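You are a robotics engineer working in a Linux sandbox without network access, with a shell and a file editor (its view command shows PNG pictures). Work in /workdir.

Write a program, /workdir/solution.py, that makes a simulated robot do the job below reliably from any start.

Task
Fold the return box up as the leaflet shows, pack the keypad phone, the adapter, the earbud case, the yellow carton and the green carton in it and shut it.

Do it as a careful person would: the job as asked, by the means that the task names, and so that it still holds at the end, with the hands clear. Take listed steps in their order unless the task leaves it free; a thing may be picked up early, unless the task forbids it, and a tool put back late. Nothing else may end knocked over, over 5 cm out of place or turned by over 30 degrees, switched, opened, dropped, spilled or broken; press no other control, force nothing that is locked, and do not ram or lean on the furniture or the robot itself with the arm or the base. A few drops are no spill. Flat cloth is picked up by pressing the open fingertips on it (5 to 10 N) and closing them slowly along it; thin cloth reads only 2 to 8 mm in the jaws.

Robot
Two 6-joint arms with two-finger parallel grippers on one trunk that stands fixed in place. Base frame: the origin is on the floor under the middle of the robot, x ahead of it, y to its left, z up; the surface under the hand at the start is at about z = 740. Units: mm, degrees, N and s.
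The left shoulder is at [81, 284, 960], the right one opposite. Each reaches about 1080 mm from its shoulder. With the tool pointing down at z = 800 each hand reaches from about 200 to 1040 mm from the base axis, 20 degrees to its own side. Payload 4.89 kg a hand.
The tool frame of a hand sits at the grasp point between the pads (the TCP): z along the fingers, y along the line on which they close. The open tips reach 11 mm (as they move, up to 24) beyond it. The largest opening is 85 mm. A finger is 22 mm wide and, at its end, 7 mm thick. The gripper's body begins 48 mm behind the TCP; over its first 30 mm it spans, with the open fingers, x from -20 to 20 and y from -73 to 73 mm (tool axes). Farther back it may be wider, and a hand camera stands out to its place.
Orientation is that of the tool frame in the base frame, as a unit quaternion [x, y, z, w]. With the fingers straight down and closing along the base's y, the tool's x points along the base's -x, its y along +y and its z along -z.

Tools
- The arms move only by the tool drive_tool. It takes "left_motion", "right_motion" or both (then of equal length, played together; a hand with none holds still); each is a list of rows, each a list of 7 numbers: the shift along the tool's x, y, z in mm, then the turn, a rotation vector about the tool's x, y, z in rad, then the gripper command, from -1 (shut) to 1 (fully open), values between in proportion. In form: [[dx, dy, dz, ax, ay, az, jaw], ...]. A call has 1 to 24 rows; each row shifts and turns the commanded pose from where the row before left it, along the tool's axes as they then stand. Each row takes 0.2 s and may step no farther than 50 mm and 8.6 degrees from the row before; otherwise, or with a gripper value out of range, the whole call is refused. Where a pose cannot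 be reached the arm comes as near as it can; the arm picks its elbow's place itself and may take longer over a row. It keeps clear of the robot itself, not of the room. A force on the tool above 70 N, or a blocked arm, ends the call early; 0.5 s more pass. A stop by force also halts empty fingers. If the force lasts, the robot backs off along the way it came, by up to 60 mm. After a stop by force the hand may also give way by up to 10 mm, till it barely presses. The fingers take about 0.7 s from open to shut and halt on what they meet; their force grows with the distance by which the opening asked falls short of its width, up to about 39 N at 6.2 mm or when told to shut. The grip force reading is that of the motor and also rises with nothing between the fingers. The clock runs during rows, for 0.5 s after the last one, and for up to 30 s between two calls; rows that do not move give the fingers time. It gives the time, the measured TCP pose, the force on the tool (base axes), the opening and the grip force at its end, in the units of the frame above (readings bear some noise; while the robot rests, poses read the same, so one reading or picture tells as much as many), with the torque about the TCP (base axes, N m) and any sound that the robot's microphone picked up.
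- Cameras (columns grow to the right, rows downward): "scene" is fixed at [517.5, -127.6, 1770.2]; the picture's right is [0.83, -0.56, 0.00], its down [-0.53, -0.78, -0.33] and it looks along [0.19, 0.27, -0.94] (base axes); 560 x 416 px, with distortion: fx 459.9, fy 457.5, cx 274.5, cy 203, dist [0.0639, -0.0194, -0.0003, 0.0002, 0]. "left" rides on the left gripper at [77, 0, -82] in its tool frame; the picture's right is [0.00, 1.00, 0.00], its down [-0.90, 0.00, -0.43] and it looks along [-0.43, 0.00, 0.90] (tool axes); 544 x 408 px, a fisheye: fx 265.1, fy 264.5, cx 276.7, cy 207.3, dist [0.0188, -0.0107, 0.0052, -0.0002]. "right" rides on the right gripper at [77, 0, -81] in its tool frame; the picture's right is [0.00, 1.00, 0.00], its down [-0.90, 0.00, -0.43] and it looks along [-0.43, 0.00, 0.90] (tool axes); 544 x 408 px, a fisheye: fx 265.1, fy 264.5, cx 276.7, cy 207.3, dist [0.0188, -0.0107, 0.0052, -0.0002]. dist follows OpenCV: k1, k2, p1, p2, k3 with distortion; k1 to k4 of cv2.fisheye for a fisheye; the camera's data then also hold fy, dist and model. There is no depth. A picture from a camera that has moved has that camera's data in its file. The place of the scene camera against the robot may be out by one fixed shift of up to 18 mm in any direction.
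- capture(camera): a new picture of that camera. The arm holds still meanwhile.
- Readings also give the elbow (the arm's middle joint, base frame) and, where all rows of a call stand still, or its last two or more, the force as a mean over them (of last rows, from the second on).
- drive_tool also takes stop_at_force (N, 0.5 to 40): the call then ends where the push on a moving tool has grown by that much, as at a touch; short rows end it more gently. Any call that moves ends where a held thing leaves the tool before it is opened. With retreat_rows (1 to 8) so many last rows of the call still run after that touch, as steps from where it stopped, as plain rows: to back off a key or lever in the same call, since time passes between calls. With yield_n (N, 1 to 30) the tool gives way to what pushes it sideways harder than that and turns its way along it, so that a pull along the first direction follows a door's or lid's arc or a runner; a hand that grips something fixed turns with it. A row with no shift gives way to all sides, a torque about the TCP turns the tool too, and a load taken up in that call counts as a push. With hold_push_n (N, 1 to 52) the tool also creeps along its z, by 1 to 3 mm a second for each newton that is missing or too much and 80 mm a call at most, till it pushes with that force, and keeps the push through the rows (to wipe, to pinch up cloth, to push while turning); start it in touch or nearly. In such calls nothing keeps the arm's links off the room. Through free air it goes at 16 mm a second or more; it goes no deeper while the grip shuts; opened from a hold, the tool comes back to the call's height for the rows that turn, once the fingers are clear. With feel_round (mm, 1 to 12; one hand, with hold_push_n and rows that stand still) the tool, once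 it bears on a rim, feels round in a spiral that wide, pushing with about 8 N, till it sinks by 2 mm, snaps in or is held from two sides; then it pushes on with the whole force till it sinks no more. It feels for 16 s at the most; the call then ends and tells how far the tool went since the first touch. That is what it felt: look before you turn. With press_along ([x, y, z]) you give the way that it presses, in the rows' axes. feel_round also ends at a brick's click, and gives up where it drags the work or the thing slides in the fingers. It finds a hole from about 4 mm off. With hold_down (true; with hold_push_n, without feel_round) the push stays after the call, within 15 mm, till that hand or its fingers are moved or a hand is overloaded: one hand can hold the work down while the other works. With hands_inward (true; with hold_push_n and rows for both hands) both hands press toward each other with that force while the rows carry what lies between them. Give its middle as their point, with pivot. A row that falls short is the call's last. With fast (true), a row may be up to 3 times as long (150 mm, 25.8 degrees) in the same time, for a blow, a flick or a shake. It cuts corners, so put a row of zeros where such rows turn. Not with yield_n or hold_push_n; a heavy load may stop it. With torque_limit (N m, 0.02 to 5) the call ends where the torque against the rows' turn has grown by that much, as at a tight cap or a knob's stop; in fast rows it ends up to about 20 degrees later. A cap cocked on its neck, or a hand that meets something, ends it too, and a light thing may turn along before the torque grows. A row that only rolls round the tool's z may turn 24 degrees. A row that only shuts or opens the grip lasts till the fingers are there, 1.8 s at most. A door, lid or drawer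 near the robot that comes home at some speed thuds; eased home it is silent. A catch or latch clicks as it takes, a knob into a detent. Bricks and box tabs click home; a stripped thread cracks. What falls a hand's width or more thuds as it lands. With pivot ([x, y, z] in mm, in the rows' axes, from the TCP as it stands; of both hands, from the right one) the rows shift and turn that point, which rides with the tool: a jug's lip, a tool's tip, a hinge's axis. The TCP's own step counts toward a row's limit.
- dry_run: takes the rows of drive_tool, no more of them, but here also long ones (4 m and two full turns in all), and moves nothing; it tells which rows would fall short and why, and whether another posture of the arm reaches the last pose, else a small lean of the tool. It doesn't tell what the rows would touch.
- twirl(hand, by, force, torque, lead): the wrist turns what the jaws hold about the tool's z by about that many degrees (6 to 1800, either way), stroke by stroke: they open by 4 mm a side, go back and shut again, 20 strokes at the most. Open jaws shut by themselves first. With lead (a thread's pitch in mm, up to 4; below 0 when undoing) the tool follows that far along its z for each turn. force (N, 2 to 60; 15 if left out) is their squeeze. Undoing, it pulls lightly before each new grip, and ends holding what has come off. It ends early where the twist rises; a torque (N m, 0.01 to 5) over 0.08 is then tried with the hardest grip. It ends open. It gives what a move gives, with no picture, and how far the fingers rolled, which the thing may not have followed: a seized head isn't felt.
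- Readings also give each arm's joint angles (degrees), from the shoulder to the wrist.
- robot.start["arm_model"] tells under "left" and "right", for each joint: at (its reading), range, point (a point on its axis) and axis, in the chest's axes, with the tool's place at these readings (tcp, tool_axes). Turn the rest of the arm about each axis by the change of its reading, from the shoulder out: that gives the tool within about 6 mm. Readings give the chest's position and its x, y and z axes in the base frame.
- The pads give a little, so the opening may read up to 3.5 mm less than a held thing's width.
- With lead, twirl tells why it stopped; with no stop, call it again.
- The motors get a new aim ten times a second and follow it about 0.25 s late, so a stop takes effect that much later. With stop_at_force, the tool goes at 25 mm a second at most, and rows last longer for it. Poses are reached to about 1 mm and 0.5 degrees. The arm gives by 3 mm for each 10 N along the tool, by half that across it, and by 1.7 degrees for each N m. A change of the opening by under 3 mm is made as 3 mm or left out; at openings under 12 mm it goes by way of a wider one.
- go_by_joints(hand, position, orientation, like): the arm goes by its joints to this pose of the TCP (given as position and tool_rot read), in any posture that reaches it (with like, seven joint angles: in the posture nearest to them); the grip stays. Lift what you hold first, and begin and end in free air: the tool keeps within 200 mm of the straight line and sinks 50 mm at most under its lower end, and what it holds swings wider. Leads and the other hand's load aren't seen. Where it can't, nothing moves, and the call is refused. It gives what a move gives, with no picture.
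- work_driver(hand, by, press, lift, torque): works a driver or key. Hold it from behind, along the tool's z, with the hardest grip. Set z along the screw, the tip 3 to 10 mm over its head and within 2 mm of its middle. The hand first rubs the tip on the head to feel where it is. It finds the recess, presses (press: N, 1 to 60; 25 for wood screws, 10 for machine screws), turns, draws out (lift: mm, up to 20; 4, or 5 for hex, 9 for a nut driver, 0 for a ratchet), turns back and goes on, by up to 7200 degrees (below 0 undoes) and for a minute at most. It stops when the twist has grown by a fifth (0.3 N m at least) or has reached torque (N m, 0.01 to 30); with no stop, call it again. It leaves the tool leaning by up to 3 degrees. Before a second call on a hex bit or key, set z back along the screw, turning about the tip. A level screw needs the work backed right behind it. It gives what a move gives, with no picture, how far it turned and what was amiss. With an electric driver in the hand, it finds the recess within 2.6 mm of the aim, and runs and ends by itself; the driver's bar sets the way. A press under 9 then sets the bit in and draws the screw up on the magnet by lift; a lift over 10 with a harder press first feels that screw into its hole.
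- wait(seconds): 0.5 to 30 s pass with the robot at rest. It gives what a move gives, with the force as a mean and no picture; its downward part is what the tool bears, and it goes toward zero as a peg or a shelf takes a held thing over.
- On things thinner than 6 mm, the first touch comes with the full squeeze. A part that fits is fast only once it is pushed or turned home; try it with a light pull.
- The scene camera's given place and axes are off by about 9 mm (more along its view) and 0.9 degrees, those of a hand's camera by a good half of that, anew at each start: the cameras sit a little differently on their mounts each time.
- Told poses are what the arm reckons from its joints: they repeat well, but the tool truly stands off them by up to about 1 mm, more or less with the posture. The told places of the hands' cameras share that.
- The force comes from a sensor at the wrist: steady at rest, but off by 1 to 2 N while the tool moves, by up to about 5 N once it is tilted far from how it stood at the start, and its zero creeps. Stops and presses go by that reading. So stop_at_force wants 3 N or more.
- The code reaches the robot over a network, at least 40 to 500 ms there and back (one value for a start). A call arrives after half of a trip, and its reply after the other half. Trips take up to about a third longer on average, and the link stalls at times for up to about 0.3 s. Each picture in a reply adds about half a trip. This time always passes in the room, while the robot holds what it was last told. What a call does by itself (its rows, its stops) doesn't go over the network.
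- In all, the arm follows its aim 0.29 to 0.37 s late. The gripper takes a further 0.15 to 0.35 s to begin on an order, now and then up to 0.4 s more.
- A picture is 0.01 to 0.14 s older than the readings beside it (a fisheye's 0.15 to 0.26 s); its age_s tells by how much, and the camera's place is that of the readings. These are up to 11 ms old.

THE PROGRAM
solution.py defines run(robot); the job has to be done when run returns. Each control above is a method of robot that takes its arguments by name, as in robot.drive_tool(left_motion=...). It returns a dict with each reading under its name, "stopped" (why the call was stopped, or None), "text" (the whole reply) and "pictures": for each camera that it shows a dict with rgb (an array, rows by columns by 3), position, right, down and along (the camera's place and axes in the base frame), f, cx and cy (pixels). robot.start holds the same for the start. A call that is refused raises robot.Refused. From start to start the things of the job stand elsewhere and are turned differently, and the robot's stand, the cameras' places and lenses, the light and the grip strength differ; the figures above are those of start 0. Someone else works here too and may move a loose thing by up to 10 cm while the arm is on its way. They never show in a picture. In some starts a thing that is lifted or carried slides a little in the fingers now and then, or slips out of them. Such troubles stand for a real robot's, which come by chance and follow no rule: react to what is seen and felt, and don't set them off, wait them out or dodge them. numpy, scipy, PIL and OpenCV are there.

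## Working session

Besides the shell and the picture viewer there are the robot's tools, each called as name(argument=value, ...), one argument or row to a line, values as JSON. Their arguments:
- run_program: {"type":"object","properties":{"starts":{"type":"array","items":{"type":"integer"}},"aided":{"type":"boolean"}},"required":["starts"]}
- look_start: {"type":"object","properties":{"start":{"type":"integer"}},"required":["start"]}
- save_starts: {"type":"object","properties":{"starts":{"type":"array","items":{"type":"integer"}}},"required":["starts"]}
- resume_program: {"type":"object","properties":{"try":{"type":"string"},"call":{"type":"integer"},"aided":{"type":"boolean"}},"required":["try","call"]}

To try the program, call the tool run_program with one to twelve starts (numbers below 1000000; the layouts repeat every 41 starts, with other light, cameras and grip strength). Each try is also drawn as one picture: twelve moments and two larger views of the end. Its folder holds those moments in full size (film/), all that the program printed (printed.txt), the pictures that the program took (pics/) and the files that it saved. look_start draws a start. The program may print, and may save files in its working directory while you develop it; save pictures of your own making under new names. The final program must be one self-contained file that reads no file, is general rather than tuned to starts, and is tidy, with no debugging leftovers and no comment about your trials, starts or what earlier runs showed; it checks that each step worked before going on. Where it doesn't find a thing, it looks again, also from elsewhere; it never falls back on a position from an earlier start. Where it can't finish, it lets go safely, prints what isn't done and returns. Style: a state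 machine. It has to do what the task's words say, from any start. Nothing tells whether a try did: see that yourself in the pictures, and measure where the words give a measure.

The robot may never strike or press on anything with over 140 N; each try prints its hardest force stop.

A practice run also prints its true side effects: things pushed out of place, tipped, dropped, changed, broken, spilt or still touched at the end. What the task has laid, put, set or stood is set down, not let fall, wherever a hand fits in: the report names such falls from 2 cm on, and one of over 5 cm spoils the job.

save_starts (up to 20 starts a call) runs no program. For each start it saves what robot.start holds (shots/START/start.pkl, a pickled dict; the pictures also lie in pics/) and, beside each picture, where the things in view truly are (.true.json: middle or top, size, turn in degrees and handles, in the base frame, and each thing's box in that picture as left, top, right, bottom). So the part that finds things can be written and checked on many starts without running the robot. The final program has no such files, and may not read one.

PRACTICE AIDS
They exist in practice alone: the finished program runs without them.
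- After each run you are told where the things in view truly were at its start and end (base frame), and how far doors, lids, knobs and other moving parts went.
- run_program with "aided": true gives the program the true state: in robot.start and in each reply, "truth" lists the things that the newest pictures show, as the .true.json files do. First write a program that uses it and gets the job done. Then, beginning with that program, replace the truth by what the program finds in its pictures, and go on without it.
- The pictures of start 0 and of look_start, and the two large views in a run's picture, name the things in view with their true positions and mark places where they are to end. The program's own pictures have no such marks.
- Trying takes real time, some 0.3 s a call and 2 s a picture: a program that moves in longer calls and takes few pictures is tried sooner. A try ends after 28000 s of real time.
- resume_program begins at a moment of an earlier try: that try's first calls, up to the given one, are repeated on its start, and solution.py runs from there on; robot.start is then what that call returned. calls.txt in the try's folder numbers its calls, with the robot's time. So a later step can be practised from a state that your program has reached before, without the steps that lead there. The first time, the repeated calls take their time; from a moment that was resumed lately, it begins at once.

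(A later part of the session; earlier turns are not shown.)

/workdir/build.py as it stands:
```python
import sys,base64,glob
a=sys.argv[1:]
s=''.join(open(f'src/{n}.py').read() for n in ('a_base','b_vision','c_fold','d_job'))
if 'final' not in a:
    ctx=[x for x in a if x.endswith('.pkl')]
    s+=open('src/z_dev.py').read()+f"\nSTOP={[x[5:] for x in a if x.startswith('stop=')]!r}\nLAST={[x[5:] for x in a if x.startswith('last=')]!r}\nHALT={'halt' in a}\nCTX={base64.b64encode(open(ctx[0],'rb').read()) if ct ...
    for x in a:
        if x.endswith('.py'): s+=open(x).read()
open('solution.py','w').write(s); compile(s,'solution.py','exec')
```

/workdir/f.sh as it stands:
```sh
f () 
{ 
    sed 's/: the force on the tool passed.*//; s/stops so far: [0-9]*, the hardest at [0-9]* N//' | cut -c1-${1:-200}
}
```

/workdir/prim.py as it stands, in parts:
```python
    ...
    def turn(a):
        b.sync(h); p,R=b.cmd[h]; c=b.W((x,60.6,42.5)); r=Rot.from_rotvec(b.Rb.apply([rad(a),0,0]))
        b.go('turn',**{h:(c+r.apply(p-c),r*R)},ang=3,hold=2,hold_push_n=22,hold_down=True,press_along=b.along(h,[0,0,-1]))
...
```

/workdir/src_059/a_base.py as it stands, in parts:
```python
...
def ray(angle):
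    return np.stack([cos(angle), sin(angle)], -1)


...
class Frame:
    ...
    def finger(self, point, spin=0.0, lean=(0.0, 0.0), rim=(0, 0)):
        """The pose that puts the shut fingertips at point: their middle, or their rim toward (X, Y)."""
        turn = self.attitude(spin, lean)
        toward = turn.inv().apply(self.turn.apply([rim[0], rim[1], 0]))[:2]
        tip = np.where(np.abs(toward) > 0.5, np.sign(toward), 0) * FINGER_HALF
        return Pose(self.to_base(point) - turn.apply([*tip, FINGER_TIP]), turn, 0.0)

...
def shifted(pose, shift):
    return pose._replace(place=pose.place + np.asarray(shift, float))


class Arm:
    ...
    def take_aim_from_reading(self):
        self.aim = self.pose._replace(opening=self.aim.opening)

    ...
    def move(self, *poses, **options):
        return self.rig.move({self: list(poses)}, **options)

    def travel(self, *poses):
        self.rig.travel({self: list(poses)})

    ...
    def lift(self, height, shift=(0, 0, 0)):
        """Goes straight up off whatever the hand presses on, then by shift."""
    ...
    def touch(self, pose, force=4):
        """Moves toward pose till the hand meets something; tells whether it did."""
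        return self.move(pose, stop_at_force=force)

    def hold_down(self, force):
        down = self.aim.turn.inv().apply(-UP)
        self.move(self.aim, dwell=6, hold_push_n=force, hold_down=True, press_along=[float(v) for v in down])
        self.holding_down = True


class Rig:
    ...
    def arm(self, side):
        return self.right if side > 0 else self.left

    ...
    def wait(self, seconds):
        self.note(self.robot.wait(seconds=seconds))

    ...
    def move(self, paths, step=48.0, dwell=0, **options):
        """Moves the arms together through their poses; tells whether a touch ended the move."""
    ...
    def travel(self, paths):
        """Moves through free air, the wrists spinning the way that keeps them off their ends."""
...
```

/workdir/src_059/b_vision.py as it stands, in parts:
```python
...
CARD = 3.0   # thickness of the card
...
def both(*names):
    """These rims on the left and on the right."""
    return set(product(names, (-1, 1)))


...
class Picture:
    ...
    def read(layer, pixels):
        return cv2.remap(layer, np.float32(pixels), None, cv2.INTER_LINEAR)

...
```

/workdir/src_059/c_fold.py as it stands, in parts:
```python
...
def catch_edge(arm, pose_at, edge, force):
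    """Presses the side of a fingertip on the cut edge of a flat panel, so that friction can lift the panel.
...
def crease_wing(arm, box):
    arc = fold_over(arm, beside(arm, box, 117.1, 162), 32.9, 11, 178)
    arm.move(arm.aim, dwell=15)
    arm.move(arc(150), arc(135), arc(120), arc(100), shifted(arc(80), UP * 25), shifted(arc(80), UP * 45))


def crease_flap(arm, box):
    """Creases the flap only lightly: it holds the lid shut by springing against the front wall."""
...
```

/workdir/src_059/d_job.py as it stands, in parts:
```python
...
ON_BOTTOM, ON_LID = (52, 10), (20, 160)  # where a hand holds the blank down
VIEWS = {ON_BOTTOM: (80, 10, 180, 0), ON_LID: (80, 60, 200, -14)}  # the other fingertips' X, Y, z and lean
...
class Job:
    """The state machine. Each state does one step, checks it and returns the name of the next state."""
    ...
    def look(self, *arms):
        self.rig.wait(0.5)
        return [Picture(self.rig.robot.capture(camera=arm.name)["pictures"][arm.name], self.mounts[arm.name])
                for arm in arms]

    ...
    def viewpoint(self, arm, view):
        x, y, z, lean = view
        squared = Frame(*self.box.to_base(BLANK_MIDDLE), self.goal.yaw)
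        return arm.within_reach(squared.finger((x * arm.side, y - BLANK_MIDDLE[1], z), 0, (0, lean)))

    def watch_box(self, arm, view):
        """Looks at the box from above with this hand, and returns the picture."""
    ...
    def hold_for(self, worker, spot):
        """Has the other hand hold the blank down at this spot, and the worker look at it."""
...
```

View /workdir/runs/063_start88/film.png

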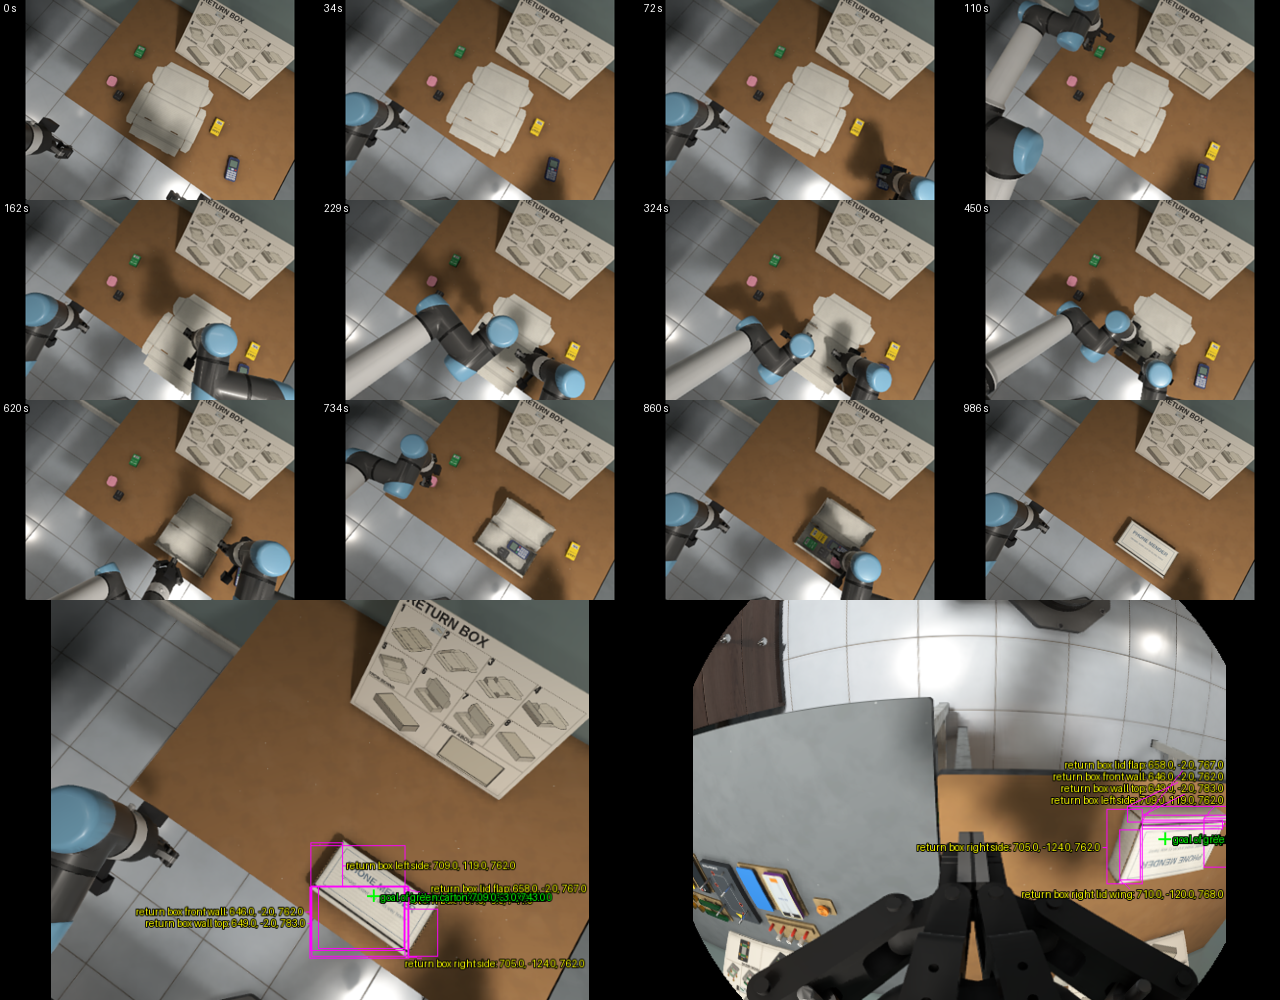

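```bash
cd /workdir; ls runs/063_start88 runs/063_start88/pics | tail -32; tail -130 runs/063_start88/calls.txt | cut -c1-150 | grep -n capture
```

```text
402_right.json
402_right.png
415_right.json
415_right.png
419_left.json
419_left.png
432_left.json
432_left.png
436_left.json
436_left.png
437_right.json
437_right.png
440_left.json
440_left.png
441_right.json
441_right.png
445_right.json
445_right.png
449_right.json
449_right.png
460_right.json
460_right.png
463_right.json
463_right.png
476_right.json
476_right.png
479_right.json
479_right.png
482_right.json
482_right.png
510_right.json
510_right.png
6:332 729.8 s capture
9:335 735.8 s capture
21:347 760.5 s capture
25:351 770.2 s capture
37:363 797.8 s capture
41:367 807.5 s capture
53:379 832.7 s capture
57:383 841.0 s capture
58:384 841.7 s capture
61:387 845.7 s capture
62:388 846.4 s capture
66:392 855.4 s capture
69:395 861.4 s capture
80:406 883.6 s capture
83:409 889.3 s capture
95:421 913.0 s capture
98:424 917.6 s capture
101:427 922.2 s capture
128:454 980.9 s capture
```

```bash
cd /workdir; ls runs/063_start88/pics/*.png | tail -20 | xargs -n1 basename | tr '\n' ' '; python -c "
import cv2,numpy as np
fs=['398_left','415_right','432_left','445_right','460_right','476_right']
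import glob
ims=[]
for f in sorted(glob.glob('runs/063_start88/pics/*.png'))[-19:]:
    im=cv2.imread(f)[::-1,::-1].copy(); im=cv2.resize(im,None,fx=.6,fy=.6,interpolation=cv2.INTER_AREA); cv2.putText(im,f.split('/')[-1],(5,15),0,.5,(0,255,255),1); ims.append(im)
ims=ims[:16]
cv2.imwrite('v/a.png',np.vstack([np.hstack(ims[i:i+4]) for i in range(0,16,4)]))
"
```

```text
370_left.png 382_left.png 386_left.png 398_left.png 402_right.png 415_right.png 419_left.png 432_left.png 436_left.png 437_right.png 440_left.png 441_right.png 445_right.png 449_right.png 460_right.png 463_right.png 476_right.png 479_right.png 482_right.png 510_right.png 
```

View /workdir/v/a.png

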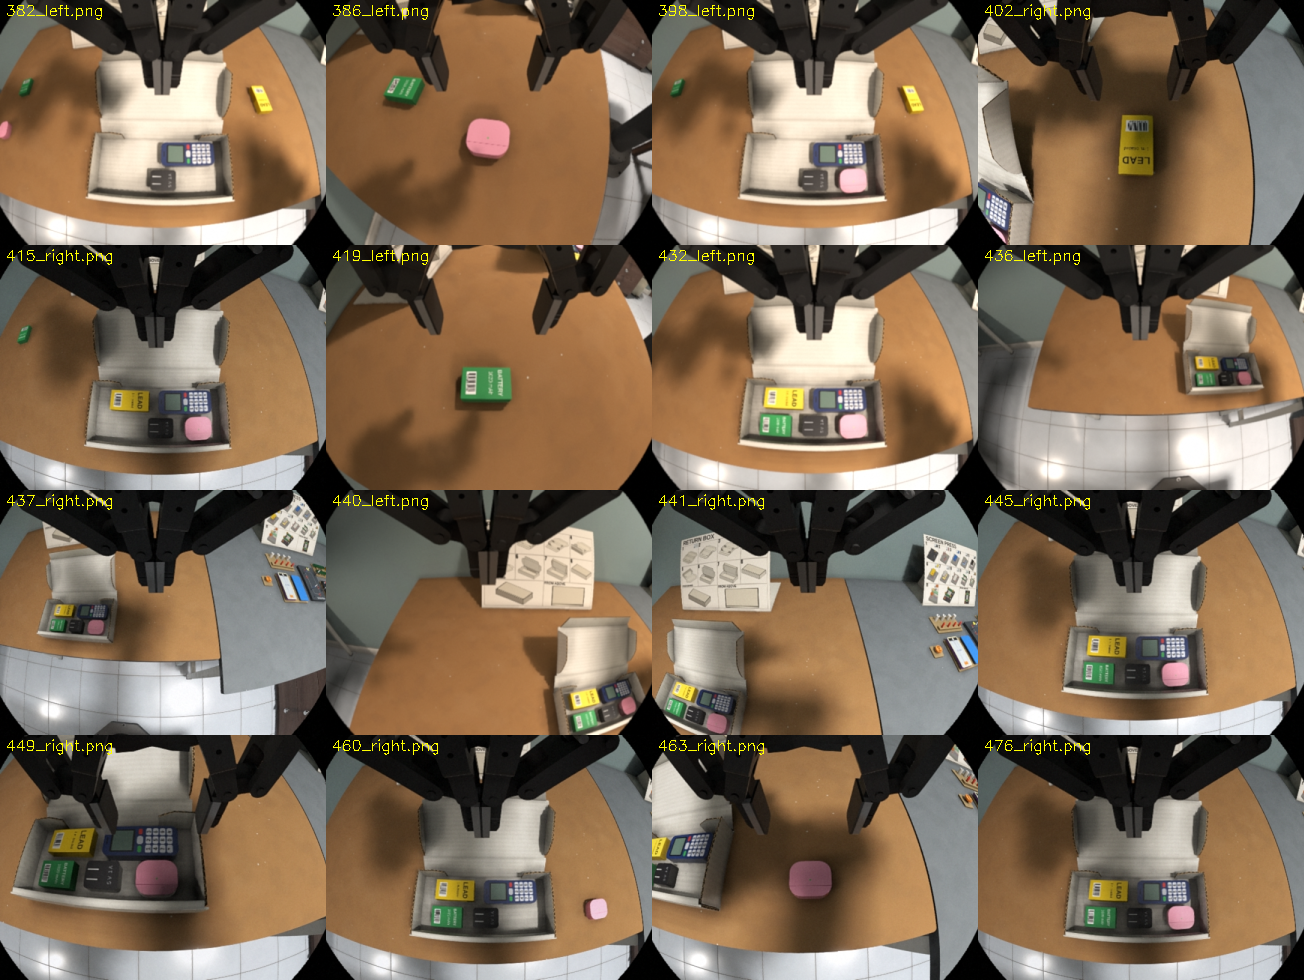

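```bash
cd /workdir; . ./f.sh; awk '/=== front_wall/,/=== pack/' runs/057_start47/log.txt | grep -v capture | f 190 | head -120
```

```text
=== front_wall after call 183 [336] box [699.8 -1.3 740.0 -90.2]
185 [338] watch_box  r[80.6 10.8 203.8] F[-0.6 0.6 0.9] w0  
187 [338] look right29 
188 [343] catch_edge  r[134.2 -136.7 93.9] F[-0.9 -0.2 1.3] w0  
189 [344] catch_edge  r[134.3 -136.6 45.6] F[-0.9 -0.2 0.9] w0  
190 [345] feel_table  r[134.7 -136.7 19.8] F[-0.3 0.6 1.4] w0  
191 [347] catch_edge  r[129.2 -136.1 22.7] F[-0.8 0.8 0.7] w0  
192 [348] catch_edge  r[126.7 -136.0 23.4] F[10.0 -0.1 2.5] w0  
193 [354] lift_front_wall  r[140.9 -109.7 125.5] F[-1.0 0.1 0.7] w0  FW=34
194 [355] roll_front_wall  r[39.6 -177.7 92.3] F[-1.3 -1.1 0.6] w14  
195 [357] roll_front_wall  r[40.0 -162.1 29.6] F[-1.7 -1.9 1.0] w14  
196 [359] roll_front_wall  r[40.4 -62.5 63.2] F[-0.9 -6.1 6.1] w40  FW=94 IW=13 LFE=121 LS=81 RFE=121 WT=39
197 [361] roll_front_wall  r[40.3 -62.2 54.2] F[-0.3 -4.0 6.6] w49  LFE=115 RFE=117 WT=50
198 [362] roll_front_wall  r[40.1 -62.7 54.4] F[-0.8 0.4 9.4] w44 g4  FW=92 IW=11 LFE=100 RFE=100 WT=56
199 [364] roll_front_wall  r[40.2 -65.8 53.2] F[-1.4 -1.2 8.5] w41 g4  WT=58
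200 [365] roll_front_wall  r[40.2 -62.6 52.9] F[-1.6 -0.1 9.1] w38 g4  FW=90 LS=84 RS=84 WT=70
201 [367] roll_front_wall  r[39.9 -59.8 51.5] F[-1.8 0.1 7.7] w34  LFE=94 LS=89 RFE=90 RS=89 WT=88
202 [368] roll_front_wall  r[40.1 -55.9 52.0] F[-1.0 -2.6 8.7] w31  LS=91 WT=98
203 [370] roll_front_wall  r[39.9 -52.2 52.2] F[-1.5 1.7 12.0] w28  IW=19 LFE=92
204 [372] roll_front_wall  r[39.9 -50.4 50.6] F[-0.9 2.5 12.2] w25  IW=31
205 [374] roll_front_wall  r[39.8 -46.3 31.1] F[-1.0 3.4 7.5] w29  IW=50 LFE=90
206 [375] pinch_front_wall  r[39.9 -48.6 29.9] F[-3.0 5.5 4.2] w25 g7  IW=59
207 [377] pinch_front_wall  r[39.8 -49.8 30.0] F[-1.4 7.8 3.3] w23 g20  FW=88 IW=66 WT=93
208 [379] pinch_front_wall  r[40.1 -51.6 30.3] F[-3.4 9.8 4.4] w20 g22  IW=80 WT=84
209 [380] pinch_front_wall  r[40.0 -56.2 30.6] F[-0.1 2.8 6.4] w9 g31  FW=90 IW=109 WT=71
210 [382] pinch_front_wall  r[40.1 -56.1 29.7] F[-1.3 -0.1 1.5] w30  IW=100 WT=79
211 [383] pinch_front_wall  r[40.0 -56.4 95.1] F[-0.9 -0.0 0.6] w30  
212 [384] seat_tabs  r[55.1 -52.3 93.5] F[-0.9 0.5 1.3] w0  
213 [385] seat_tabs  r[55.2 -52.4 79.7] F[-0.5 0.2 1.7] w0  
214 [387] seat_tabs  r[55.2 -52.4 68.7] F[-0.9 0.2 1.5] w0 heard: click, click | stopped in row IW=96 WT=82
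215 [388] seat_tabs  r[55.5 -51.9 93.5] F[-0.8 -0.3 0.7] w0  
216 [391] watch_box  r[80.7 10.6 204.4] F[-0.8 0.3 1.1] w0  
218 [391] look right30 
=== flap after call 217 [391] box [701.3 -1.2 740.0 -90.6]
219 [394] lift  l[-53.2 7.8 86.2] F[0.2 0.4 -0.4] w0  
220 [395] hold_for  r[80.2 55.7 223.0] F[-0.4 -0.9 1.2] w0  
221 [397] bear_on  l[-21.7 160.9 116.7] F[0.2 0.6 -0.5] w0  
222 [398] bear_on  l[-20.8 159.8 49.1] F[0.7 0.1 0.5] w0  
223 [400] bear_on  l[-21.1 160.1 27.0] F[0.4 0.4 1.6] w0 stopped in row 
224 [402] hold_down  l[-21.1 160.2 25.5] F[-2.5 -12.7 39.6] w0  
225 [403] watch_box  r[79.6 54.6 223.7] F[-0.8 -0.7 0.9] w0  
227 [403] look right31 
228 [407] catch_edge  r[77.6 258.8 96.5] F[-0.9 -0.2 0.8] w0  
229 [408] catch_edge  r[77.3 259.5 48.9] F[-0.4 0.1 1.3] w0  
230 [410] feel_table  r[77.2 260.7 25.1] F[-0.9 -1.5 3.1] w0 stopped in row 
231 [411] catch_edge  r[77.5 255.0 25.1] F[-0.9 2.1 3.5] w0  
232 [413] catch_edge  r[78.0 252.5 25.9] F[-2.7 20.4 2.2] w0  
233 [416] fold_over  r[78.3 248.1 39.5] F[-1.6 16.6 2.0] w0  LF=26
234 [419] fold_over  r[77.1 252.0 27.4] F[-4.3 17.8 2.8] w0  LF=14
235 [422] fold_over  r[77.8 212.8 51.9] F[-1.5 4.8 0.7] w0  LF=107
236 [424] crease_flap  r[77.9 240.5 104.2] F[-1.3 -0.1 1.0] w0  LF=53
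=== wings after call 236 [424] box [700.6 -0.1 740.0 -90.8]
237 [426] watch_box  r[80.6 55.1 222.4] F[-0.7 -0.7 0.8] w0  
239 [426] look right32 
240 [431] catch_edge  r[167.9 162.1 93.9] F[-1.1 -0.1 1.3] w0  
241 [432] catch_edge  r[167.3 161.9 45.7] F[-1.5 -0.1 0.9] w0  
242 [434] feel_table  r[167.4 162.1 23.7] F[-0.2 0.2 0.6] w0 stopped in row 
243 [435] catch_edge  r[163.1 161.8 24.0] F[0.5 -0.9 3.2] w0  
244 [436] catch_edge  r[160.0 161.4 23.9] F[8.2 -1.6 4.2] w0  
245 [437] catch_edge  r[159.9 161.4 23.9] F[13.1 -1.0 4.3] w0  
246 [441] fold_over  r[157.1 161.9 37.0] F[14.7 -0.8 2.1] w0  RLW=24
247 [444] fold_over  r[159.5 161.7 23.7] F[11.7 -1.1 3.3] w0  RLW=8
248 [448] fold_over  r[101.3 161.9 30.0] F[1.3 0.7 5.9] w0  RLW=172 box[-0.2 1.7]-0.1
249 [452] crease_wing  r[101.3 161.9 30.0] F[1.1 1.2 5.9] w0   box[-1.2 1.7]-0.1
250 [454] crease_wing  r[135.5 161.5 92.6] F[-1.3 0.1 1.1] w0  RLW=100 box[-1.2 1.7]-0.1
251 [457] watch_box  r[80.3 55.1 223.2] F[-0.4 0.2 0.9] w0   box[-0.2 1.7]-0.1
252 [457] look   box[-0.2 1.7]-0.1
253 [457] look right33  box[-0.2 1.7]-0.1
254 [460] lift  l[-20.4 160.6 82.8] F[0.5 0.0 -0.9] w0  
255 [462] hold_for  l[-79.5 52.4 222.0] F[-0.1 -0.4 -0.6] w0  
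256 [464] bear_on  r[20.7 160.0 114.9] F[-0.8 0.7 1.5] w0  
257 [465] bear_on  r[21.1 159.5 49.1] F[-1.2 0.2 1.0] w0  
258 [467] bear_on  r[21.5 159.7 26.7] F[-0.9 -0.0 2.4] w0 stopped in row 
259 [470] hold_down  r[21.6 159.8 25.1] F[2.4 -12.4 40.4] w0  
260 [471] watch_box  l[-80.0 52.3 223.6] F[0.0 -0.4 -1.0] w0  
262 [471] look left34 
263 [476] catch_edge  l[-168.5 161.7 93.9] F[0.1 0.5 0.1] w0   box[-2.2 -0.3]-0.3
264 [477] catch_edge  l[-167.8 161.6 46.4] F[-0.0 0.8 -0.2] w0   box[-2.2 -0.3]-0.3
265 [479] feel_table  l[-167.9 162.0 24.3] F[-0.1 0.6 0.2] w0 stopped in row  box[-2.2 -0.3]-0.3
266 [480] catch_edge  l[-163.4 161.9 24.3] F[-2.1 0.5 2.1] w0   box[-2.2 -0.3]-0.3
267 [482] catch_edge  l[-162.2 161.9 24.3] F[-14.1 -0.5 3.9] w0   box[-2.2 -0.3]-0.3
268 [485] fold_over  l[-159.4 161.6 37.4] F[-14.6 1.0 0.8] w0  LLW=24 box[-2.2 -0.3]-0.3
269 [488] fold_over  l[-162.1 162.0 24.4] F[-11.0 1.1 1.9] w0  LLW=8 box[-2.2 0.7]-0.3
270 [492] fold_over  l[-102.4 162.0 30.5] F[-3.4 -0.5 5.7] w0  LLW=172
271 [496] crease_wing  l[-102.5 162.1 30.5] F[-3.1 -0.4 5.7] w0  
272 [498] crease_wing  l[-136.2 161.8 92.5] F[-0.3 1.0 -0.2] w0  LLW=100
273 [501] watch_box  l[-80.3 53.3 222.7] F[0.9 -0.7 -1.1] w0  
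275 [501] look left35 
=== back_wall after call 274 [501] box [703.0 -1.2 740.0 -90.7]
276 [505] withdraw  l[-378.5 -148.1 240.1] F[0.2 0.8 -0.3] w0  
277 [506] lift  r[19.3 158.5 102.7] F[-0.7 0.1 1.1] w0  
278 [508] watch_box  r[-0.3 40.0 224.4] F[-0.5 0.9 0.3] w0  
280 [508] look right36 
281 [511] hold_front_wall  r[110.1 59.8 224.8] F[-0.6 1.0 1.5] w0  
282 [514] bear_on  l[-20.4 -76.0 111.3] F[1.0 -1.3 -2.4] w0  
283 [515] bear_on  l[-20.1 -76.1 82.4] F[1.0 -1.8 -2.3] w0  
284 [517] bear_on  l[-19.9 -76.2 60.7] F[1.1 -2.1 -2.0] w0 stopped in row 
285 [519] hold_down  l[-19.8 -77.8 57.9] F[0.2 -7.3 18.4] w0  
286 [522] raise_back_wall  r[116.4 166.7 84.5] F[-1.4 0.6 1.4] w30   box[-0.4 2.2]-0.2
287 [525] raise_back_wall  r[116.2 166.4 33.9] F[-1.2 -0.0 1.9] w30   box[-0.4 2.2]-0.2
288 [526] grip  r[116.2 166.3 33.6] F[-0.2 0.6 1.5] w3 g30  RLW=90 box[-0.4 2.2]-0.2
289 [531] raise_back_wall  r[117.7 31.6 116.5] F[1.3 5.3 2.9] w3 g29  L=-3 RBE=90 box[-0.4 2.2]-0.2
290 [532] raise_back_wall  r[114.8 86.8 114.1] F[-1.9 -5.5 4.2] w3 g29  L=15 RBE=87 box[-1.5 4.2]0.8
291 [534] grip  r[115.0 87.0 114.2] F[-2.2 -1.5 0.5] w26   box[-1.5 4.2]0.8
292 [536] raise_back_wall  r[116.0 58.0 204.0] F[-2.5 -1.3 0.6] w26  BW=42 box[-1.5 4.2]0.8
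293 [538] withdraw  r[381.1 -137.0 239.8] F[-1.0 0.6 1.2] w0   box[-1.5 5.2]0.8
294 [540] lift  l[-19.1 -75.0 93.8] F[1.0 -1.7 -2.5] w0   box[-1.5 6.2]0.8
295 [541] withdraw  l[-19.2 -75.0 184.1] F[1.1 -2.0 -2.4] w0   box[-1.5 6.2]0.8
296 [543] withdraw  l[-377.9 -149.5 240.4] F[0.6 0.2 -0.1] w0   box[-1.5 6.2]0.8
297 [547] watch_box  r[0.5 39.5 223.1] F[-1.2 -0.3 1.9] w0  L=0 box[-1.5 6.2]0.8
298 [547] look   box[-1.5 6.2]0.8
299 [547] look right37  box[-1.5 6.2]0.8
=== pack after call 298 [547] box [707.1 -0.6 740.0 -90.3]
```

```bash
cd /workdir; python -c "
import cv2
im=cv2.imread('runs/063_start88/pics/440_left.png')[::-1,::-1].copy()
im2=cv2.imread('runs/063_start88/pics/441_right.png')[::-1,::-1].copy()
import numpy as np
a=cv2.resize(im2[60:210,35:215],None,fx=5,fy=5,interpolation=cv2.INTER_CUBIC)
cv2.imwrite('v/a.png',a)
"; ls pics | head
```

```text
(no output)
```

View /workdir/v/a.png

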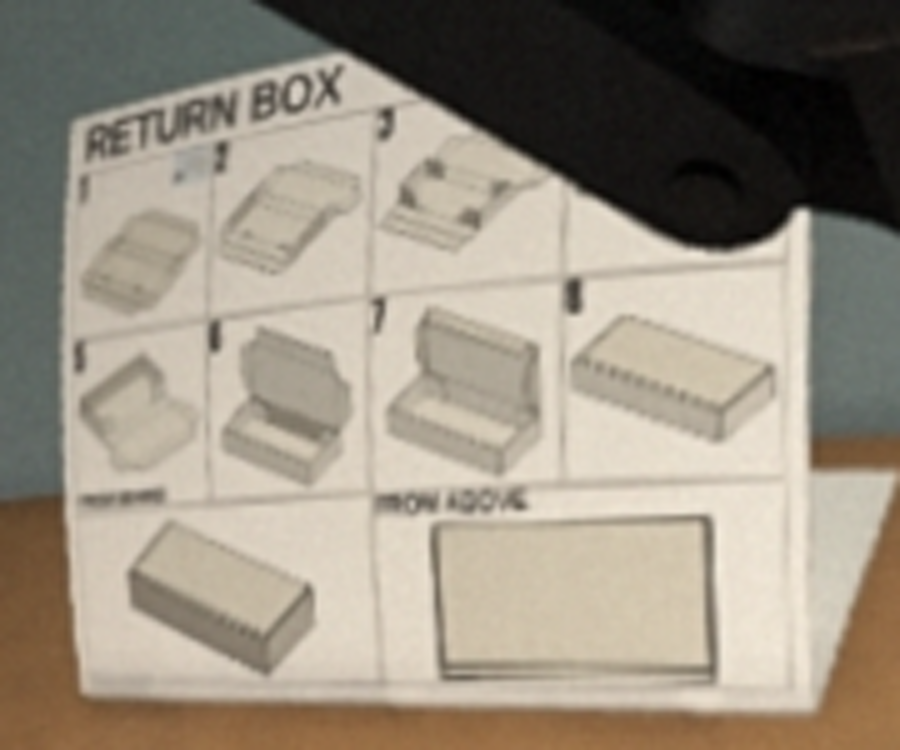

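```bash
cd /workdir; cat > x7.py <<'EOF'

def raise_back_wall(arm, box):
    def pose_at(out, floor, angle=0):
        y, z = [60.6, 1.5] + 25 * ray(angle) + 1.5 * ray(angle - 90)
        lean = np.interp(angle, [40, 75], [0, 13]) * arm.side, -np.interp(angle, [0, 20, 88], [0, 0, 53])
        return box.finger((arm.side * out, y, floor + z), 90 * arm.side, lean, (-arm.side, -1))

    reach, floor, felt = catch_edge(arm, pose_at, 121.6, 15)
    for rng in ((1, 3, 5, 8), (12, 16, 20), (25, 30, 37), (45, 52), (60,), (68,), (76,), (82,), (88,)):
        arm.move(*[pose_at(reach, floor - 0.5, angle) for angle in rng])
    arm.move(arm.aim, dwell=10)
    arm.move(*[pose_at(reach, floor - 0.5, angle) for angle in (80, 70, 60, 50)], pose_at(135, floor + 3, 50))
    arm.move(shifted(arm.aim, box.turn.apply([40, -20, 20])), shifted(arm.aim, box.turn.apply([50, -30, 100])))

def lid_press(arm, box, angle, above=0):
    y, z = [61.5, 0] + 110 * ray(angle) + CARD * ray(angle + 90)
    return box.finger((20 * arm.side, y, z + above), 0, (20 * arm.side, 0), (arm.side, 1))

def rock(arm, box):
    arm.travel(lid_press(arm, box, 65, 90), lid_press(arm, box, 65))
    arm.move(*[lid_press(arm, box, a) for a in range(55, 24, -5)], step=8)
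    arm.move(*[lid_press(arm, box, a) for a in range(20, 9, -5)], step=8)
    arm.touch(lid_press(arm, box, 0, -10))
    arm.hold_down(40)

def unrock(arm, box):
    arm.take_aim_from_reading()
    arm.holding_down = False
    arm.move(*[lid_press(arm, box, a) for a in range(5, 66, 5)], lid_press(arm, box, 65, 90))

def flap(self):
    self.hold_for(self.right, ON_BOTTOM)
    raise_back_wall(self.right, self.box)
    self.rims -= both("flat back wall", "wing", "flap")
    self.watch_box(self.right, VIEWS[ON_BOTTOM])
    self.left.lift(190)
    self.watch_box(self.right, VIEWS[ON_LID])
    rock(self.left, self.box)
    self.look(self.right)
    unrock(self.left, self.box)
    self.look(self.right)
    raise SystemExit
Job.flap = flap
EOF
python build.py runs/057_start47/ctx_217.pkl halt x7.py
```

```text
(no output)
```

resume_program(
  try="runs/057_start47",
  call=217,
  aided=true,
)

```text
start 47: the program ran to its end; ended at 448 s after 38 calls; force stops 0; side effects: none; picture: runs/064_start47/film.png
truly, at the start (base frame, mm): return box middle [783.0, 149.0, 741.0], turned -84.0 degrees; keypad phone middle [746.0, -213.0, 748.0], turned -74.0 degrees; return box inside top [784.0, 149.0, 743.0], turned -84.0 degrees; adapter middle [735.0, 386.0, 749.0], turned -86.0 degrees; earbud case middle [773.0, 451.0, 749.0], turned 12.0 degrees; yellow carton middle [865.0, -69.0, 749.0], turned 96.0 degrees; green carton middle [970.0, 429.0, 748.0], turned 98.0 degrees; return box right front ear middle [716.0, -1.0, 741.0], turned to 0.0 degrees (shut 90.0, open 0.0); return box inner wall middle [655.0, 135.0, 741.0], turned to -0.0 degrees (shut 90.0, open 0.0); return box left front ear middle [685.0, 281.0, 741.0], turned to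 0.0 degrees (shut 90.0, open 0.0); return box wall top middle [678.0, 138.0, 741.0], turned to -0.0 degrees (shut 90.0, open 0.0); return box right side middle [798.0, 8.0, 741.0], turned to 0.0 degrees (shut 90.0, open 0.0); return box front wall middle [702.0, 140.0, 741.0], turned to -0.0 degrees (shut 90.0, open 0.0); return box left side middle [767.0, 290.0, 741.0], turned to 0.0 degrees (shut 90.0, open 0.0); return box right back ear middle [878.0, 17.0, 741.0], turned to 0.0 degrees (shut 90.0, open 0.0)
truly, at the end (base frame, mm): return box middle [697.0, 0.0, 742.0], turned -93.0 degrees; keypad phone middle [749.0, -260.0, 748.0], turned -74.0 degrees; return box inside top [698.0, 0.0, 743.0], turned -93.0 degrees; adapter middle [735.0, 386.0, 749.0], turned -86.0 degrees; earbud case middle [773.0, 451.0, 749.0], turned 12.0 degrees; yellow carton middle [869.0, -248.0, 749.0], turned 96.0 degrees; green carton middle [919.0, 497.0, 748.0], turned 93.0 degrees; return box left back ear middle [761.0, 94.0, 762.0], turned to 86.1 degrees (shut 90.0, open 0.0); return box back wall middle [778.0, -5.0, 742.0], turned to -0.1 degrees (shut 90.0, open 0.0); return box right back ear middle [749.0, -101.0, 762.0], turned to 86.9 degrees (shut 90.0, open 0.0); return box lid middle [854.0, -9.0, 741.0], turned to 0.0 degrees (shut 90.0, open 0.0); return box right side middle [690.0, -121.0, 762.0], turned to 90.9 degrees (shut 90.0, open 0.0); return box wall top middle [639.0, 3.0, 783.0], turned to 82.6 degrees (shut 90.0, open 0.0); return box left side middle [704.0, 121.0, 762.0], turned to 90.8 degrees (shut 90.0, open 0.0); return box inner wall middle [643.0, 3.0, 763.0], turned to 96.3 degrees (shut 90.0, open 0.0); return box left lid wing middle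 [864.0, 122.0, 742.0], turned to 0.2 degrees (shut 90.0, open 0.0)
truly, parts that move: return box right front ear turns from 90 (shut) to 0 (open) degrees: 0 at the start, 0 to 0 on the way, 0 at the end; return box inner wall turns from 90 (shut) to 0 (open) degrees: -0 at the start, -0 to 96.4 on the way, 96.3 at the end; return box left front ear turns from 90 (shut) to 0 (open) degrees: 0 at the start, 0 to 0 on the way, 0 at the end; return box wall top turns from 90 (shut) to 0 (open) degrees: -0 at the start, -0 to 82.6 on the way, 82.6 at the end; return box right side turns from 90 (shut) to 0 (open) degrees: 0 at the start, 0 to 90.9 on the way, 90.9 at the end; return box front wall turns from 90 (shut) to 0 (open) degrees: -0 at the start, -0 to 89.3 on the way, 89.3 at the end; return box left side turns from 90 (shut) to 0 (open) degrees: 0 at the start, 0 to 90.8 on the way, 90.8 at the end; return box right back ear turns from 90 (shut) to 0 (open) degrees: 0 at the start, 0 to 86.9 on the way, 86.9 at the end
```

```bash
cd /workdir; . ./f.sh; cat runs/064_start47/log.txt | f 190
```

```text
=== flap after call 217 [0] box [701.3 -1.2 740.0 -90.6]
218 [393] watch_box  r[81.1 10.5 203.7] F[0.2 0.8 1.1] w0  
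220 [393] look right0 
221 [398] catch_edge  r[140.0 92.7 93.6] F[-0.9 -0.6 0.7] w0  RS=90
222 [399] catch_edge  r[139.5 92.4 46.0] F[-0.9 -0.2 1.2] w0  
223 [401] feel_table  r[139.1 92.8 23.7] F[-1.2 0.1 2.2] w0 stopped in row 
224 [402] catch_edge  r[135.1 92.6 23.8] F[-0.2 -0.3 2.4] w0  
225 [403] catch_edge  r[131.8 92.9 24.1] F[8.3 -1.3 3.4] w0  
226 [404] catch_edge  r[131.5 93.1 24.2] F[15.1 -3.2 6.1] w0  
227 [406] raise_back_wall  r[130.8 93.5 24.5] F[13.0 1.5 -2.0] w0  
228 [407] raise_back_wall  r[130.6 92.9 28.6] F[11.6 4.1 -3.8] w0  BW=8
229 [408] raise_back_wall  r[124.8 82.3 39.2] F[-1.1 -0.6 1.1] w0  BW=0
230 [410] raise_back_wall  r[126.9 73.5 43.2] F[-1.3 -0.3 0.8] w0  
231 [411] raise_back_wall  r[128.4 71.2 45.5] F[-2.0 7.2 3.9] w0  
232 [412] raise_back_wall  r[129.9 66.8 47.4] F[-0.5 10.6 4.9] w0  
233 [412] raise_back_wall  r[131.4 62.6 48.6] F[-0.6 13.4 9.1] w0   box[0.5 -1.9]-1.2
234 [414] raise_back_wall  r[132.2 59.4 49.4] F[1.5 15.8 10.4] w0   box[0.5 -2.9]-2.2
235 [414] raise_back_wall  r[132.9 55.2 51.2] F[1.2 17.3 16.8] w0   box[0.5 -3.9]-2.2
236 [417] raise_back_wall  r[133.0 54.6 51.2] F[1.5 14.9 16.7] w0   box[0.5 -4.9]-2.2
237 [420] raise_back_wall  r[148.1 74.2 46.6] F[-1.6 -0.7 1.8] w0   box[0.5 -3.9]-2.2
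238 [421] raise_back_wall  r[198.1 43.8 146.3] F[-1.5 -1.1 1.4] w0   box[0.5 -3.9]-2.2
239 [424] watch_box  r[80.8 10.5 203.7] F[-0.2 -0.0 0.9] w0   box[0.5 -3.9]-2.2
240 [424] look   box[0.5 -3.9]-2.2
241 [424] look right1  box[0.5 -3.9]-2.2
242 [427] lift  l[-52.9 11.0 197.3] F[0.3 -0.1 -0.4] w0   box[-1.7 1.3]0.4
243 [429] watch_box  r[79.3 59.2 223.5] F[-1.6 -0.3 0.7] w0   box[-1.7 1.3]0.4
244 [429] look   box[-1.7 1.3]0.4
245 [429] look right2  box[-1.7 1.3]0.4
246 [432] rock  l[-22.2 95.4 125.7] F[-0.3 1.0 0.7] w0  
247 [436] rock  l[-21.4 148.6 74.3] F[0.2 0.1 0.8] w0  
248 [438] rock  l[-21.7 158.4 46.8] F[0.2 0.4 0.4] w0  
249 [440] rock  l[-21.8 160.2 27.0] F[-0.1 0.7 1.2] w0 stopped in row 
250 [442] hold_down  l[-21.8 160.2 25.3] F[-3.1 -11.6 39.3] w0  
252 [442] look right3 
253 [447] unrock  l[-20.1 94.3 194.3] F[0.3 0.1 -0.3] w0  
255 [447] look right4 
END 446.9 BW=0 FW=89 IW=96 LBE=86 LS=91 RBE=87 RS=90 WT=83
```

```bash
cd /workdir; python - <<'EOF'
s=open('x7.py').read()
a=s.index('def raise_back_wall'); b=s.index('def lid_press')
s=s[:a]+'''def raise_back_wall(arm, box):
    def pose_at(out, floor, angle=0):
        y, z = [60.6, 1.5] + 36.5 * ray(angle) + 1.5 * ray(angle - 90)
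        return box.finger((arm.side * out, y, floor + z), 90 * arm.side, (0, -min(angle, 28)), (-arm.side, 0))

    reach, floor, felt = catch_edge(arm, pose_at, 121.6, 23)
    for rng in ((1, 3, 5), (8, 10), (12, 14), (16, 20), (25, 30), (35, 40), (45,)):
        arm.move(*[pose_at(reach, floor - 0.5, angle) for angle in rng])
    arm.move(arm.aim, dwell=5)
    arm.move(pose_at(reach, floor - 0.5, 35), pose_at(reach, floor - 0.5, 25), pose_at(135, floor, 22), pose_at(140, floor + 80, 22))

def swing_up(arm, box):
    def pose_at(angle, out=0, above=0):
        y, z = [60.6, 1.5] + 185.4 * ray(angle) + 1.5 * ray(angle - 90)
        return box.finger((40 * arm.side, y + out, max(z - 14, 2) + above), 0, (22 * arm.side, 0), (arm.side, -1))
    arm.travel(pose_at(0, 8, 110), pose_at(0, 8, 8))
    for rng in ((5, 10, 15), (20, 25), (30, 35, 40), (45, 50, 55), (60, 65, 70), (75, 80), (85,), (90,)):
        arm.move(*[pose_at(a) for a in rng])
    arm.move(arm.aim, dwell=10)
    arm.move(*[pose_at(a) for a in (80, 70, 60, 50, 40)], pose_at(40, 0, 80))

'''+s[b:]
s=s.replace('''    self.rims -= both("flat back wall", "wing", "flap")
''','''    self.rims -= both("flat back wall", "wing", "flap")
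    self.watch_box(self.right, VIEWS[ON_BOTTOM])
    swing_up(self.right, self.box)
''')
open('x7.py','w').write(s)
EOF
python build.py runs/057_start47/ctx_217.pkl halt x7.py
```

```text
(no output)
```

resume_program(
  try="runs/057_start47",
  call=217,
  aided=true,
)

```text
start 47: the program ran to its end; ended at 424 s after 23 calls; force stops 0; side effects: return box is still touched; picture: runs/065_start47/film.png
truly, at the start (base frame, mm): return box middle [783.0, 149.0, 741.0], turned -84.0 degrees; keypad phone middle [746.0, -213.0, 748.0], turned -74.0 degrees; return box inside top [784.0, 149.0, 743.0], turned -84.0 degrees; adapter middle [735.0, 386.0, 749.0], turned -86.0 degrees; earbud case middle [773.0, 451.0, 749.0], turned 12.0 degrees; yellow carton middle [865.0, -69.0, 749.0], turned 96.0 degrees; green carton middle [970.0, 429.0, 748.0], turned 98.0 degrees; return box right front ear middle [716.0, -1.0, 741.0], turned to 0.0 degrees (shut 90.0, open 0.0); return box inner wall middle [655.0, 135.0, 741.0], turned to -0.0 degrees (shut 90.0, open 0.0); return box left front ear middle [685.0, 281.0, 741.0], turned to 0.0 degrees (shut 90.0, open 0.0); return box wall top middle [678.0, 138.0, 741.0], turned to -0.0 degrees (shut 90.0, open 0.0); return box right side middle [798.0, 8.0, 741.0], turned to 0.0 degrees (shut 90.0, open 0.0); return box front wall middle [702.0, 140.0, 741.0], turned to -0.0 degrees (shut 90.0, open 0.0); return box left side middle [767.0, 290.0, 741.0], turned to 0.0 degrees (shut 90.0, open 0.0); return box right back ear middle [878.0, 17.0, 741.0], turned to 0.0 degrees (shut 90.0, open 0.0)
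truly, at the end (base frame, mm): return box middle [703.0, 2.0, 741.0], turned -89.0 degrees; keypad phone middle [749.0, -260.0, 748.0], turned -74.0 degrees; return box inside top [705.0, 2.0, 743.0], turned -89.0 degrees; adapter middle [735.0, 386.0, 749.0], turned -86.0 degrees; earbud case middle [773.0, 451.0, 749.0], turned 12.0 degrees; yellow carton middle [869.0, -248.0, 749.0], turned 96.0 degrees; green carton middle [919.0, 497.0, 748.0], turned 93.0 degrees; return box left back ear middle [761.0, 100.0, 761.0], turned to 86.1 degrees (shut 90.0, open 0.0); return box left side middle [702.0, 123.0, 762.0], turned to 90.8 degrees (shut 90.0, open 0.0); return box inner wall middle [649.0, 1.0, 763.0], turned to 96.3 degrees (shut 90.0, open 0.0); return box wall top middle [645.0, 1.0, 783.0], turned to 82.6 degrees (shut 90.0, open 0.0); return box front wall middle [642.0, 1.0, 762.0], turned to 89.3 degrees (shut 90.0, open 0.0); return box back wall middle [784.0, 2.0, 742.0], turned to 3.0 degrees (shut 90.0, open 0.0); return box lid flap middle [932.0, 4.0, 747.0], turned to -0.0 degrees (shut 90.0, open 0.0); return box lid middle [860.0, 3.0, 745.0], turned to -1.4 degrees (shut 90.0, open 0.0); return box right back ear middle [762.0, -96.0, 762.0], turned to 86.9 degrees (shut 90.0, open 0.0)
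truly, parts that move: return box right front ear turns from 90 (shut) to 0 (open) degrees: 0 at the start, 0 to 0 on the way, 0 at the end; return box inner wall turns from 90 (shut) to 0 (open) degrees: -0 at the start, -0 to 96.4 on the way, 96.3 at the end; return box left front ear turns from 90 (shut) to 0 (open) degrees: 0 at the start, 0 to 0 on the way, 0 at the end; return box wall top turns from 90 (shut) to 0 (open) degrees: -0 at the start, -0 to 82.6 on the way, 82.6 at the end; return box right side turns from 90 (shut) to 0 (open) degrees: 0 at the start, 0 to 90.4 on the way, 90.4 at the end; return box front wall turns from 90 (shut) to 0 (open) degrees: -0 at the start, -0 to 89.3 on the way, 89.3 at the end; return box left side turns from 90 (shut) to 0 (open) degrees: 0 at the start, 0 to 90.8 on the way, 90.8 at the end; return box right back ear turns from 90 (shut) to 0 (open) degrees: 0 at the start, 0 to 86.9 on the way, 86.9 at the end
```

```bash
cd /workdir; . ./f.sh; cat runs/065_start47/log.txt | f 190
```

```text
=== flap after call 217 [0] box [701.3 -1.2 740.0 -90.6]
218 [393] watch_box  r[81.1 10.5 203.7] F[0.1 0.4 1.0] w0  
220 [393] look right0 
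221 [398] catch_edge  r[140.0 97.7 94.6] F[-0.8 -0.5 0.7] w0  RS=90
222 [399] catch_edge  r[139.4 97.3 45.7] F[-0.8 0.2 1.8] w0  
223 [401] feel_table  r[139.6 97.4 24.0] F[-1.5 0.4 2.8] w0 stopped in row 
224 [402] catch_edge  r[134.9 97.1 23.8] F[-0.4 0.4 1.7] w0  
225 [404] catch_edge  r[131.0 98.1 23.9] F[16.4 0.8 4.9] w0  
226 [404] catch_edge  r[130.3 98.9 23.9] F[18.6 1.9 4.8] w0  
227 [406] catch_edge  r[128.8 99.7 24.2] F[22.3 4.1 3.8] w0  
228 [407] raise_back_wall  r[128.3 98.2 26.0] F[19.7 7.6 -1.1] w0  BW=3 box[-1.6 2.0]0.8
229 [408] raise_back_wall  r[127.8 96.0 28.2] F[18.5 7.7 -2.7] w0  BW=7 box[-2.6 2.0]0.8
230 [409] raise_back_wall  r[127.6 94.0 29.7] F[16.6 7.3 -3.8] w0  BW=10 box[-2.6 2.0]0.8
231 [410] raise_back_wall  r[127.0 90.1 32.2] F[14.3 6.5 -3.5] w0  BW=14 box[-2.6 2.0]1.8
232 [411] raise_back_wall  r[119.1 81.3 39.2] F[-2.0 -1.3 1.7] w0  BW=3 box[-2.6 2.0]1.8
233 [413] raise_back_wall  r[119.7 78.3 44.9] F[-1.2 -1.0 1.0] w0   box[-2.6 2.0]1.8
234 [414] raise_back_wall  r[119.6 76.2 46.5] F[-1.5 -0.2 0.7] w0   box[-2.6 2.0]1.8
235 [415] raise_back_wall  r[119.5 76.2 46.5] F[-1.5 -0.2 0.7] w0   box[-2.6 2.0]1.8
236 [417] raise_back_wall  r[151.5 85.6 115.5] F[-1.8 -0.5 1.0] w0   box[-2.6 2.0]1.8
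237 [421] watch_box  r[79.6 11.4 204.3] F[-0.3 -0.0 0.9] w0   box[-2.6 2.0]1.8
238 [421] look   box[-2.6 2.0]1.8
239 [421] look right1  box[-2.6 2.0]1.8
240 [424] swing_up  r[49.6 220.3 146.9] F[-0.8 -0.3 0.5] w0 right hand out of reach, approached as far as the arm can: row 6 (row 6: joint 3 at its end (1 is at the shoulder); short by 47.0 
!!! a pose is out of reach
END 424.3 BW=3 FW=89 IW=96 LBE=86 LS=91 RBE=87 RS=90 WT=83
```

```bash
cd /workdir; cat > x7.py <<'EOF'

def lid_press(arm, box, angle, above=0):
    y, z = [61.5, 0] + 106 * ray(angle) + CARD * ray(angle + 90)
    return box.finger((20 * arm.side, y, z + above), 90 * arm.side, (20 * arm.side, -0.6 * angle), (arm.side, 1))

def rock(arm, box):
    arm.travel(lid_press(arm, box, 65))
    arm.move(*[lid_press(arm, box, a) for a in range(60, 34, -5)], step=8)
    arm.move(*[lid_press(arm, box, a) for a in range(30, 9, -5)], step=8)
    arm.touch(lid_press(arm, box, 0, -10))
    arm.hold_down(40)

def unrock(arm, box):
    arm.take_aim_from_reading()
    arm.holding_down = False
    arm.move(*[lid_press(arm, box, a) for a in range(5, 66, 5)])

def tip_tray(arm, box):
    def pose_at(angle, out=0):
        y, z = [60.6, 1.5] + (122.1 + out) * ray(180 - angle) + 32 * ray(90 - angle)
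        return box.finger((40 * arm.side, y, z), 0, (0, angle / 2 - 45), (0, 1))
    arm.travel(pose_at(20, 40), pose_at(0, 15))
    arm.touch(pose_at(0, -4))
    for rng in ((0, 2, 4), (7, 10), (15, 20), (25, 30), (37, 45), (52, 60), (68, 76), (82,), (88,)):
        arm.move(*[pose_at(a, -4) for a in rng])
    arm.move(arm.aim, dwell=10)
    arm.move(*[pose_at(a, -3) for a in (80, 72, 64, 56)], pose_at(50, -1), pose_at(45, 2), pose_at(45, 40))

def flap(self):
    self.left.lift(100)
    self.right.travel(self.viewpoint(self.right, VIEWS[ON_LID]))
    rock(self.left, self.box)
    self.watch_box(self.right, VIEWS[ON_LID])
    tip_tray(self.right, self.box)
    tray = self.rims
    self.rims = both("wing", "flap")
    self.watch_box(self.right, VIEWS[ON_LID])
    crease_wing(self.right, self.box)
    self.right.travel(self.viewpoint(self.right, VIEWS[ON_LID]))
    self.look(self.right)
    unrock(self.left, self.box)
    self.rims = both("raised front", "raised side")
    self.watch_box(self.left, VIEWS[ON_LID])
    rock(self.right, self.box)
    self.rims = both("flap") | {("wing", -1)}
    self.watch_box(self.left, VIEWS[ON_LID])
    crease_flap(self.left, self.box)
    crease_wing(self.left, self.box)
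    self.left.travel(self.viewpoint(self.left, VIEWS[ON_LID]))
    self.look(self.left)
    unrock(self.right, self.box)
    self.rig.wait(5)
    self.look(self.left)
    raise SystemExit
Job.flap = flap
EOF
python build.py runs/057_start47/ctx_217.pkl halt x7.py
```

```text
(no output)
```

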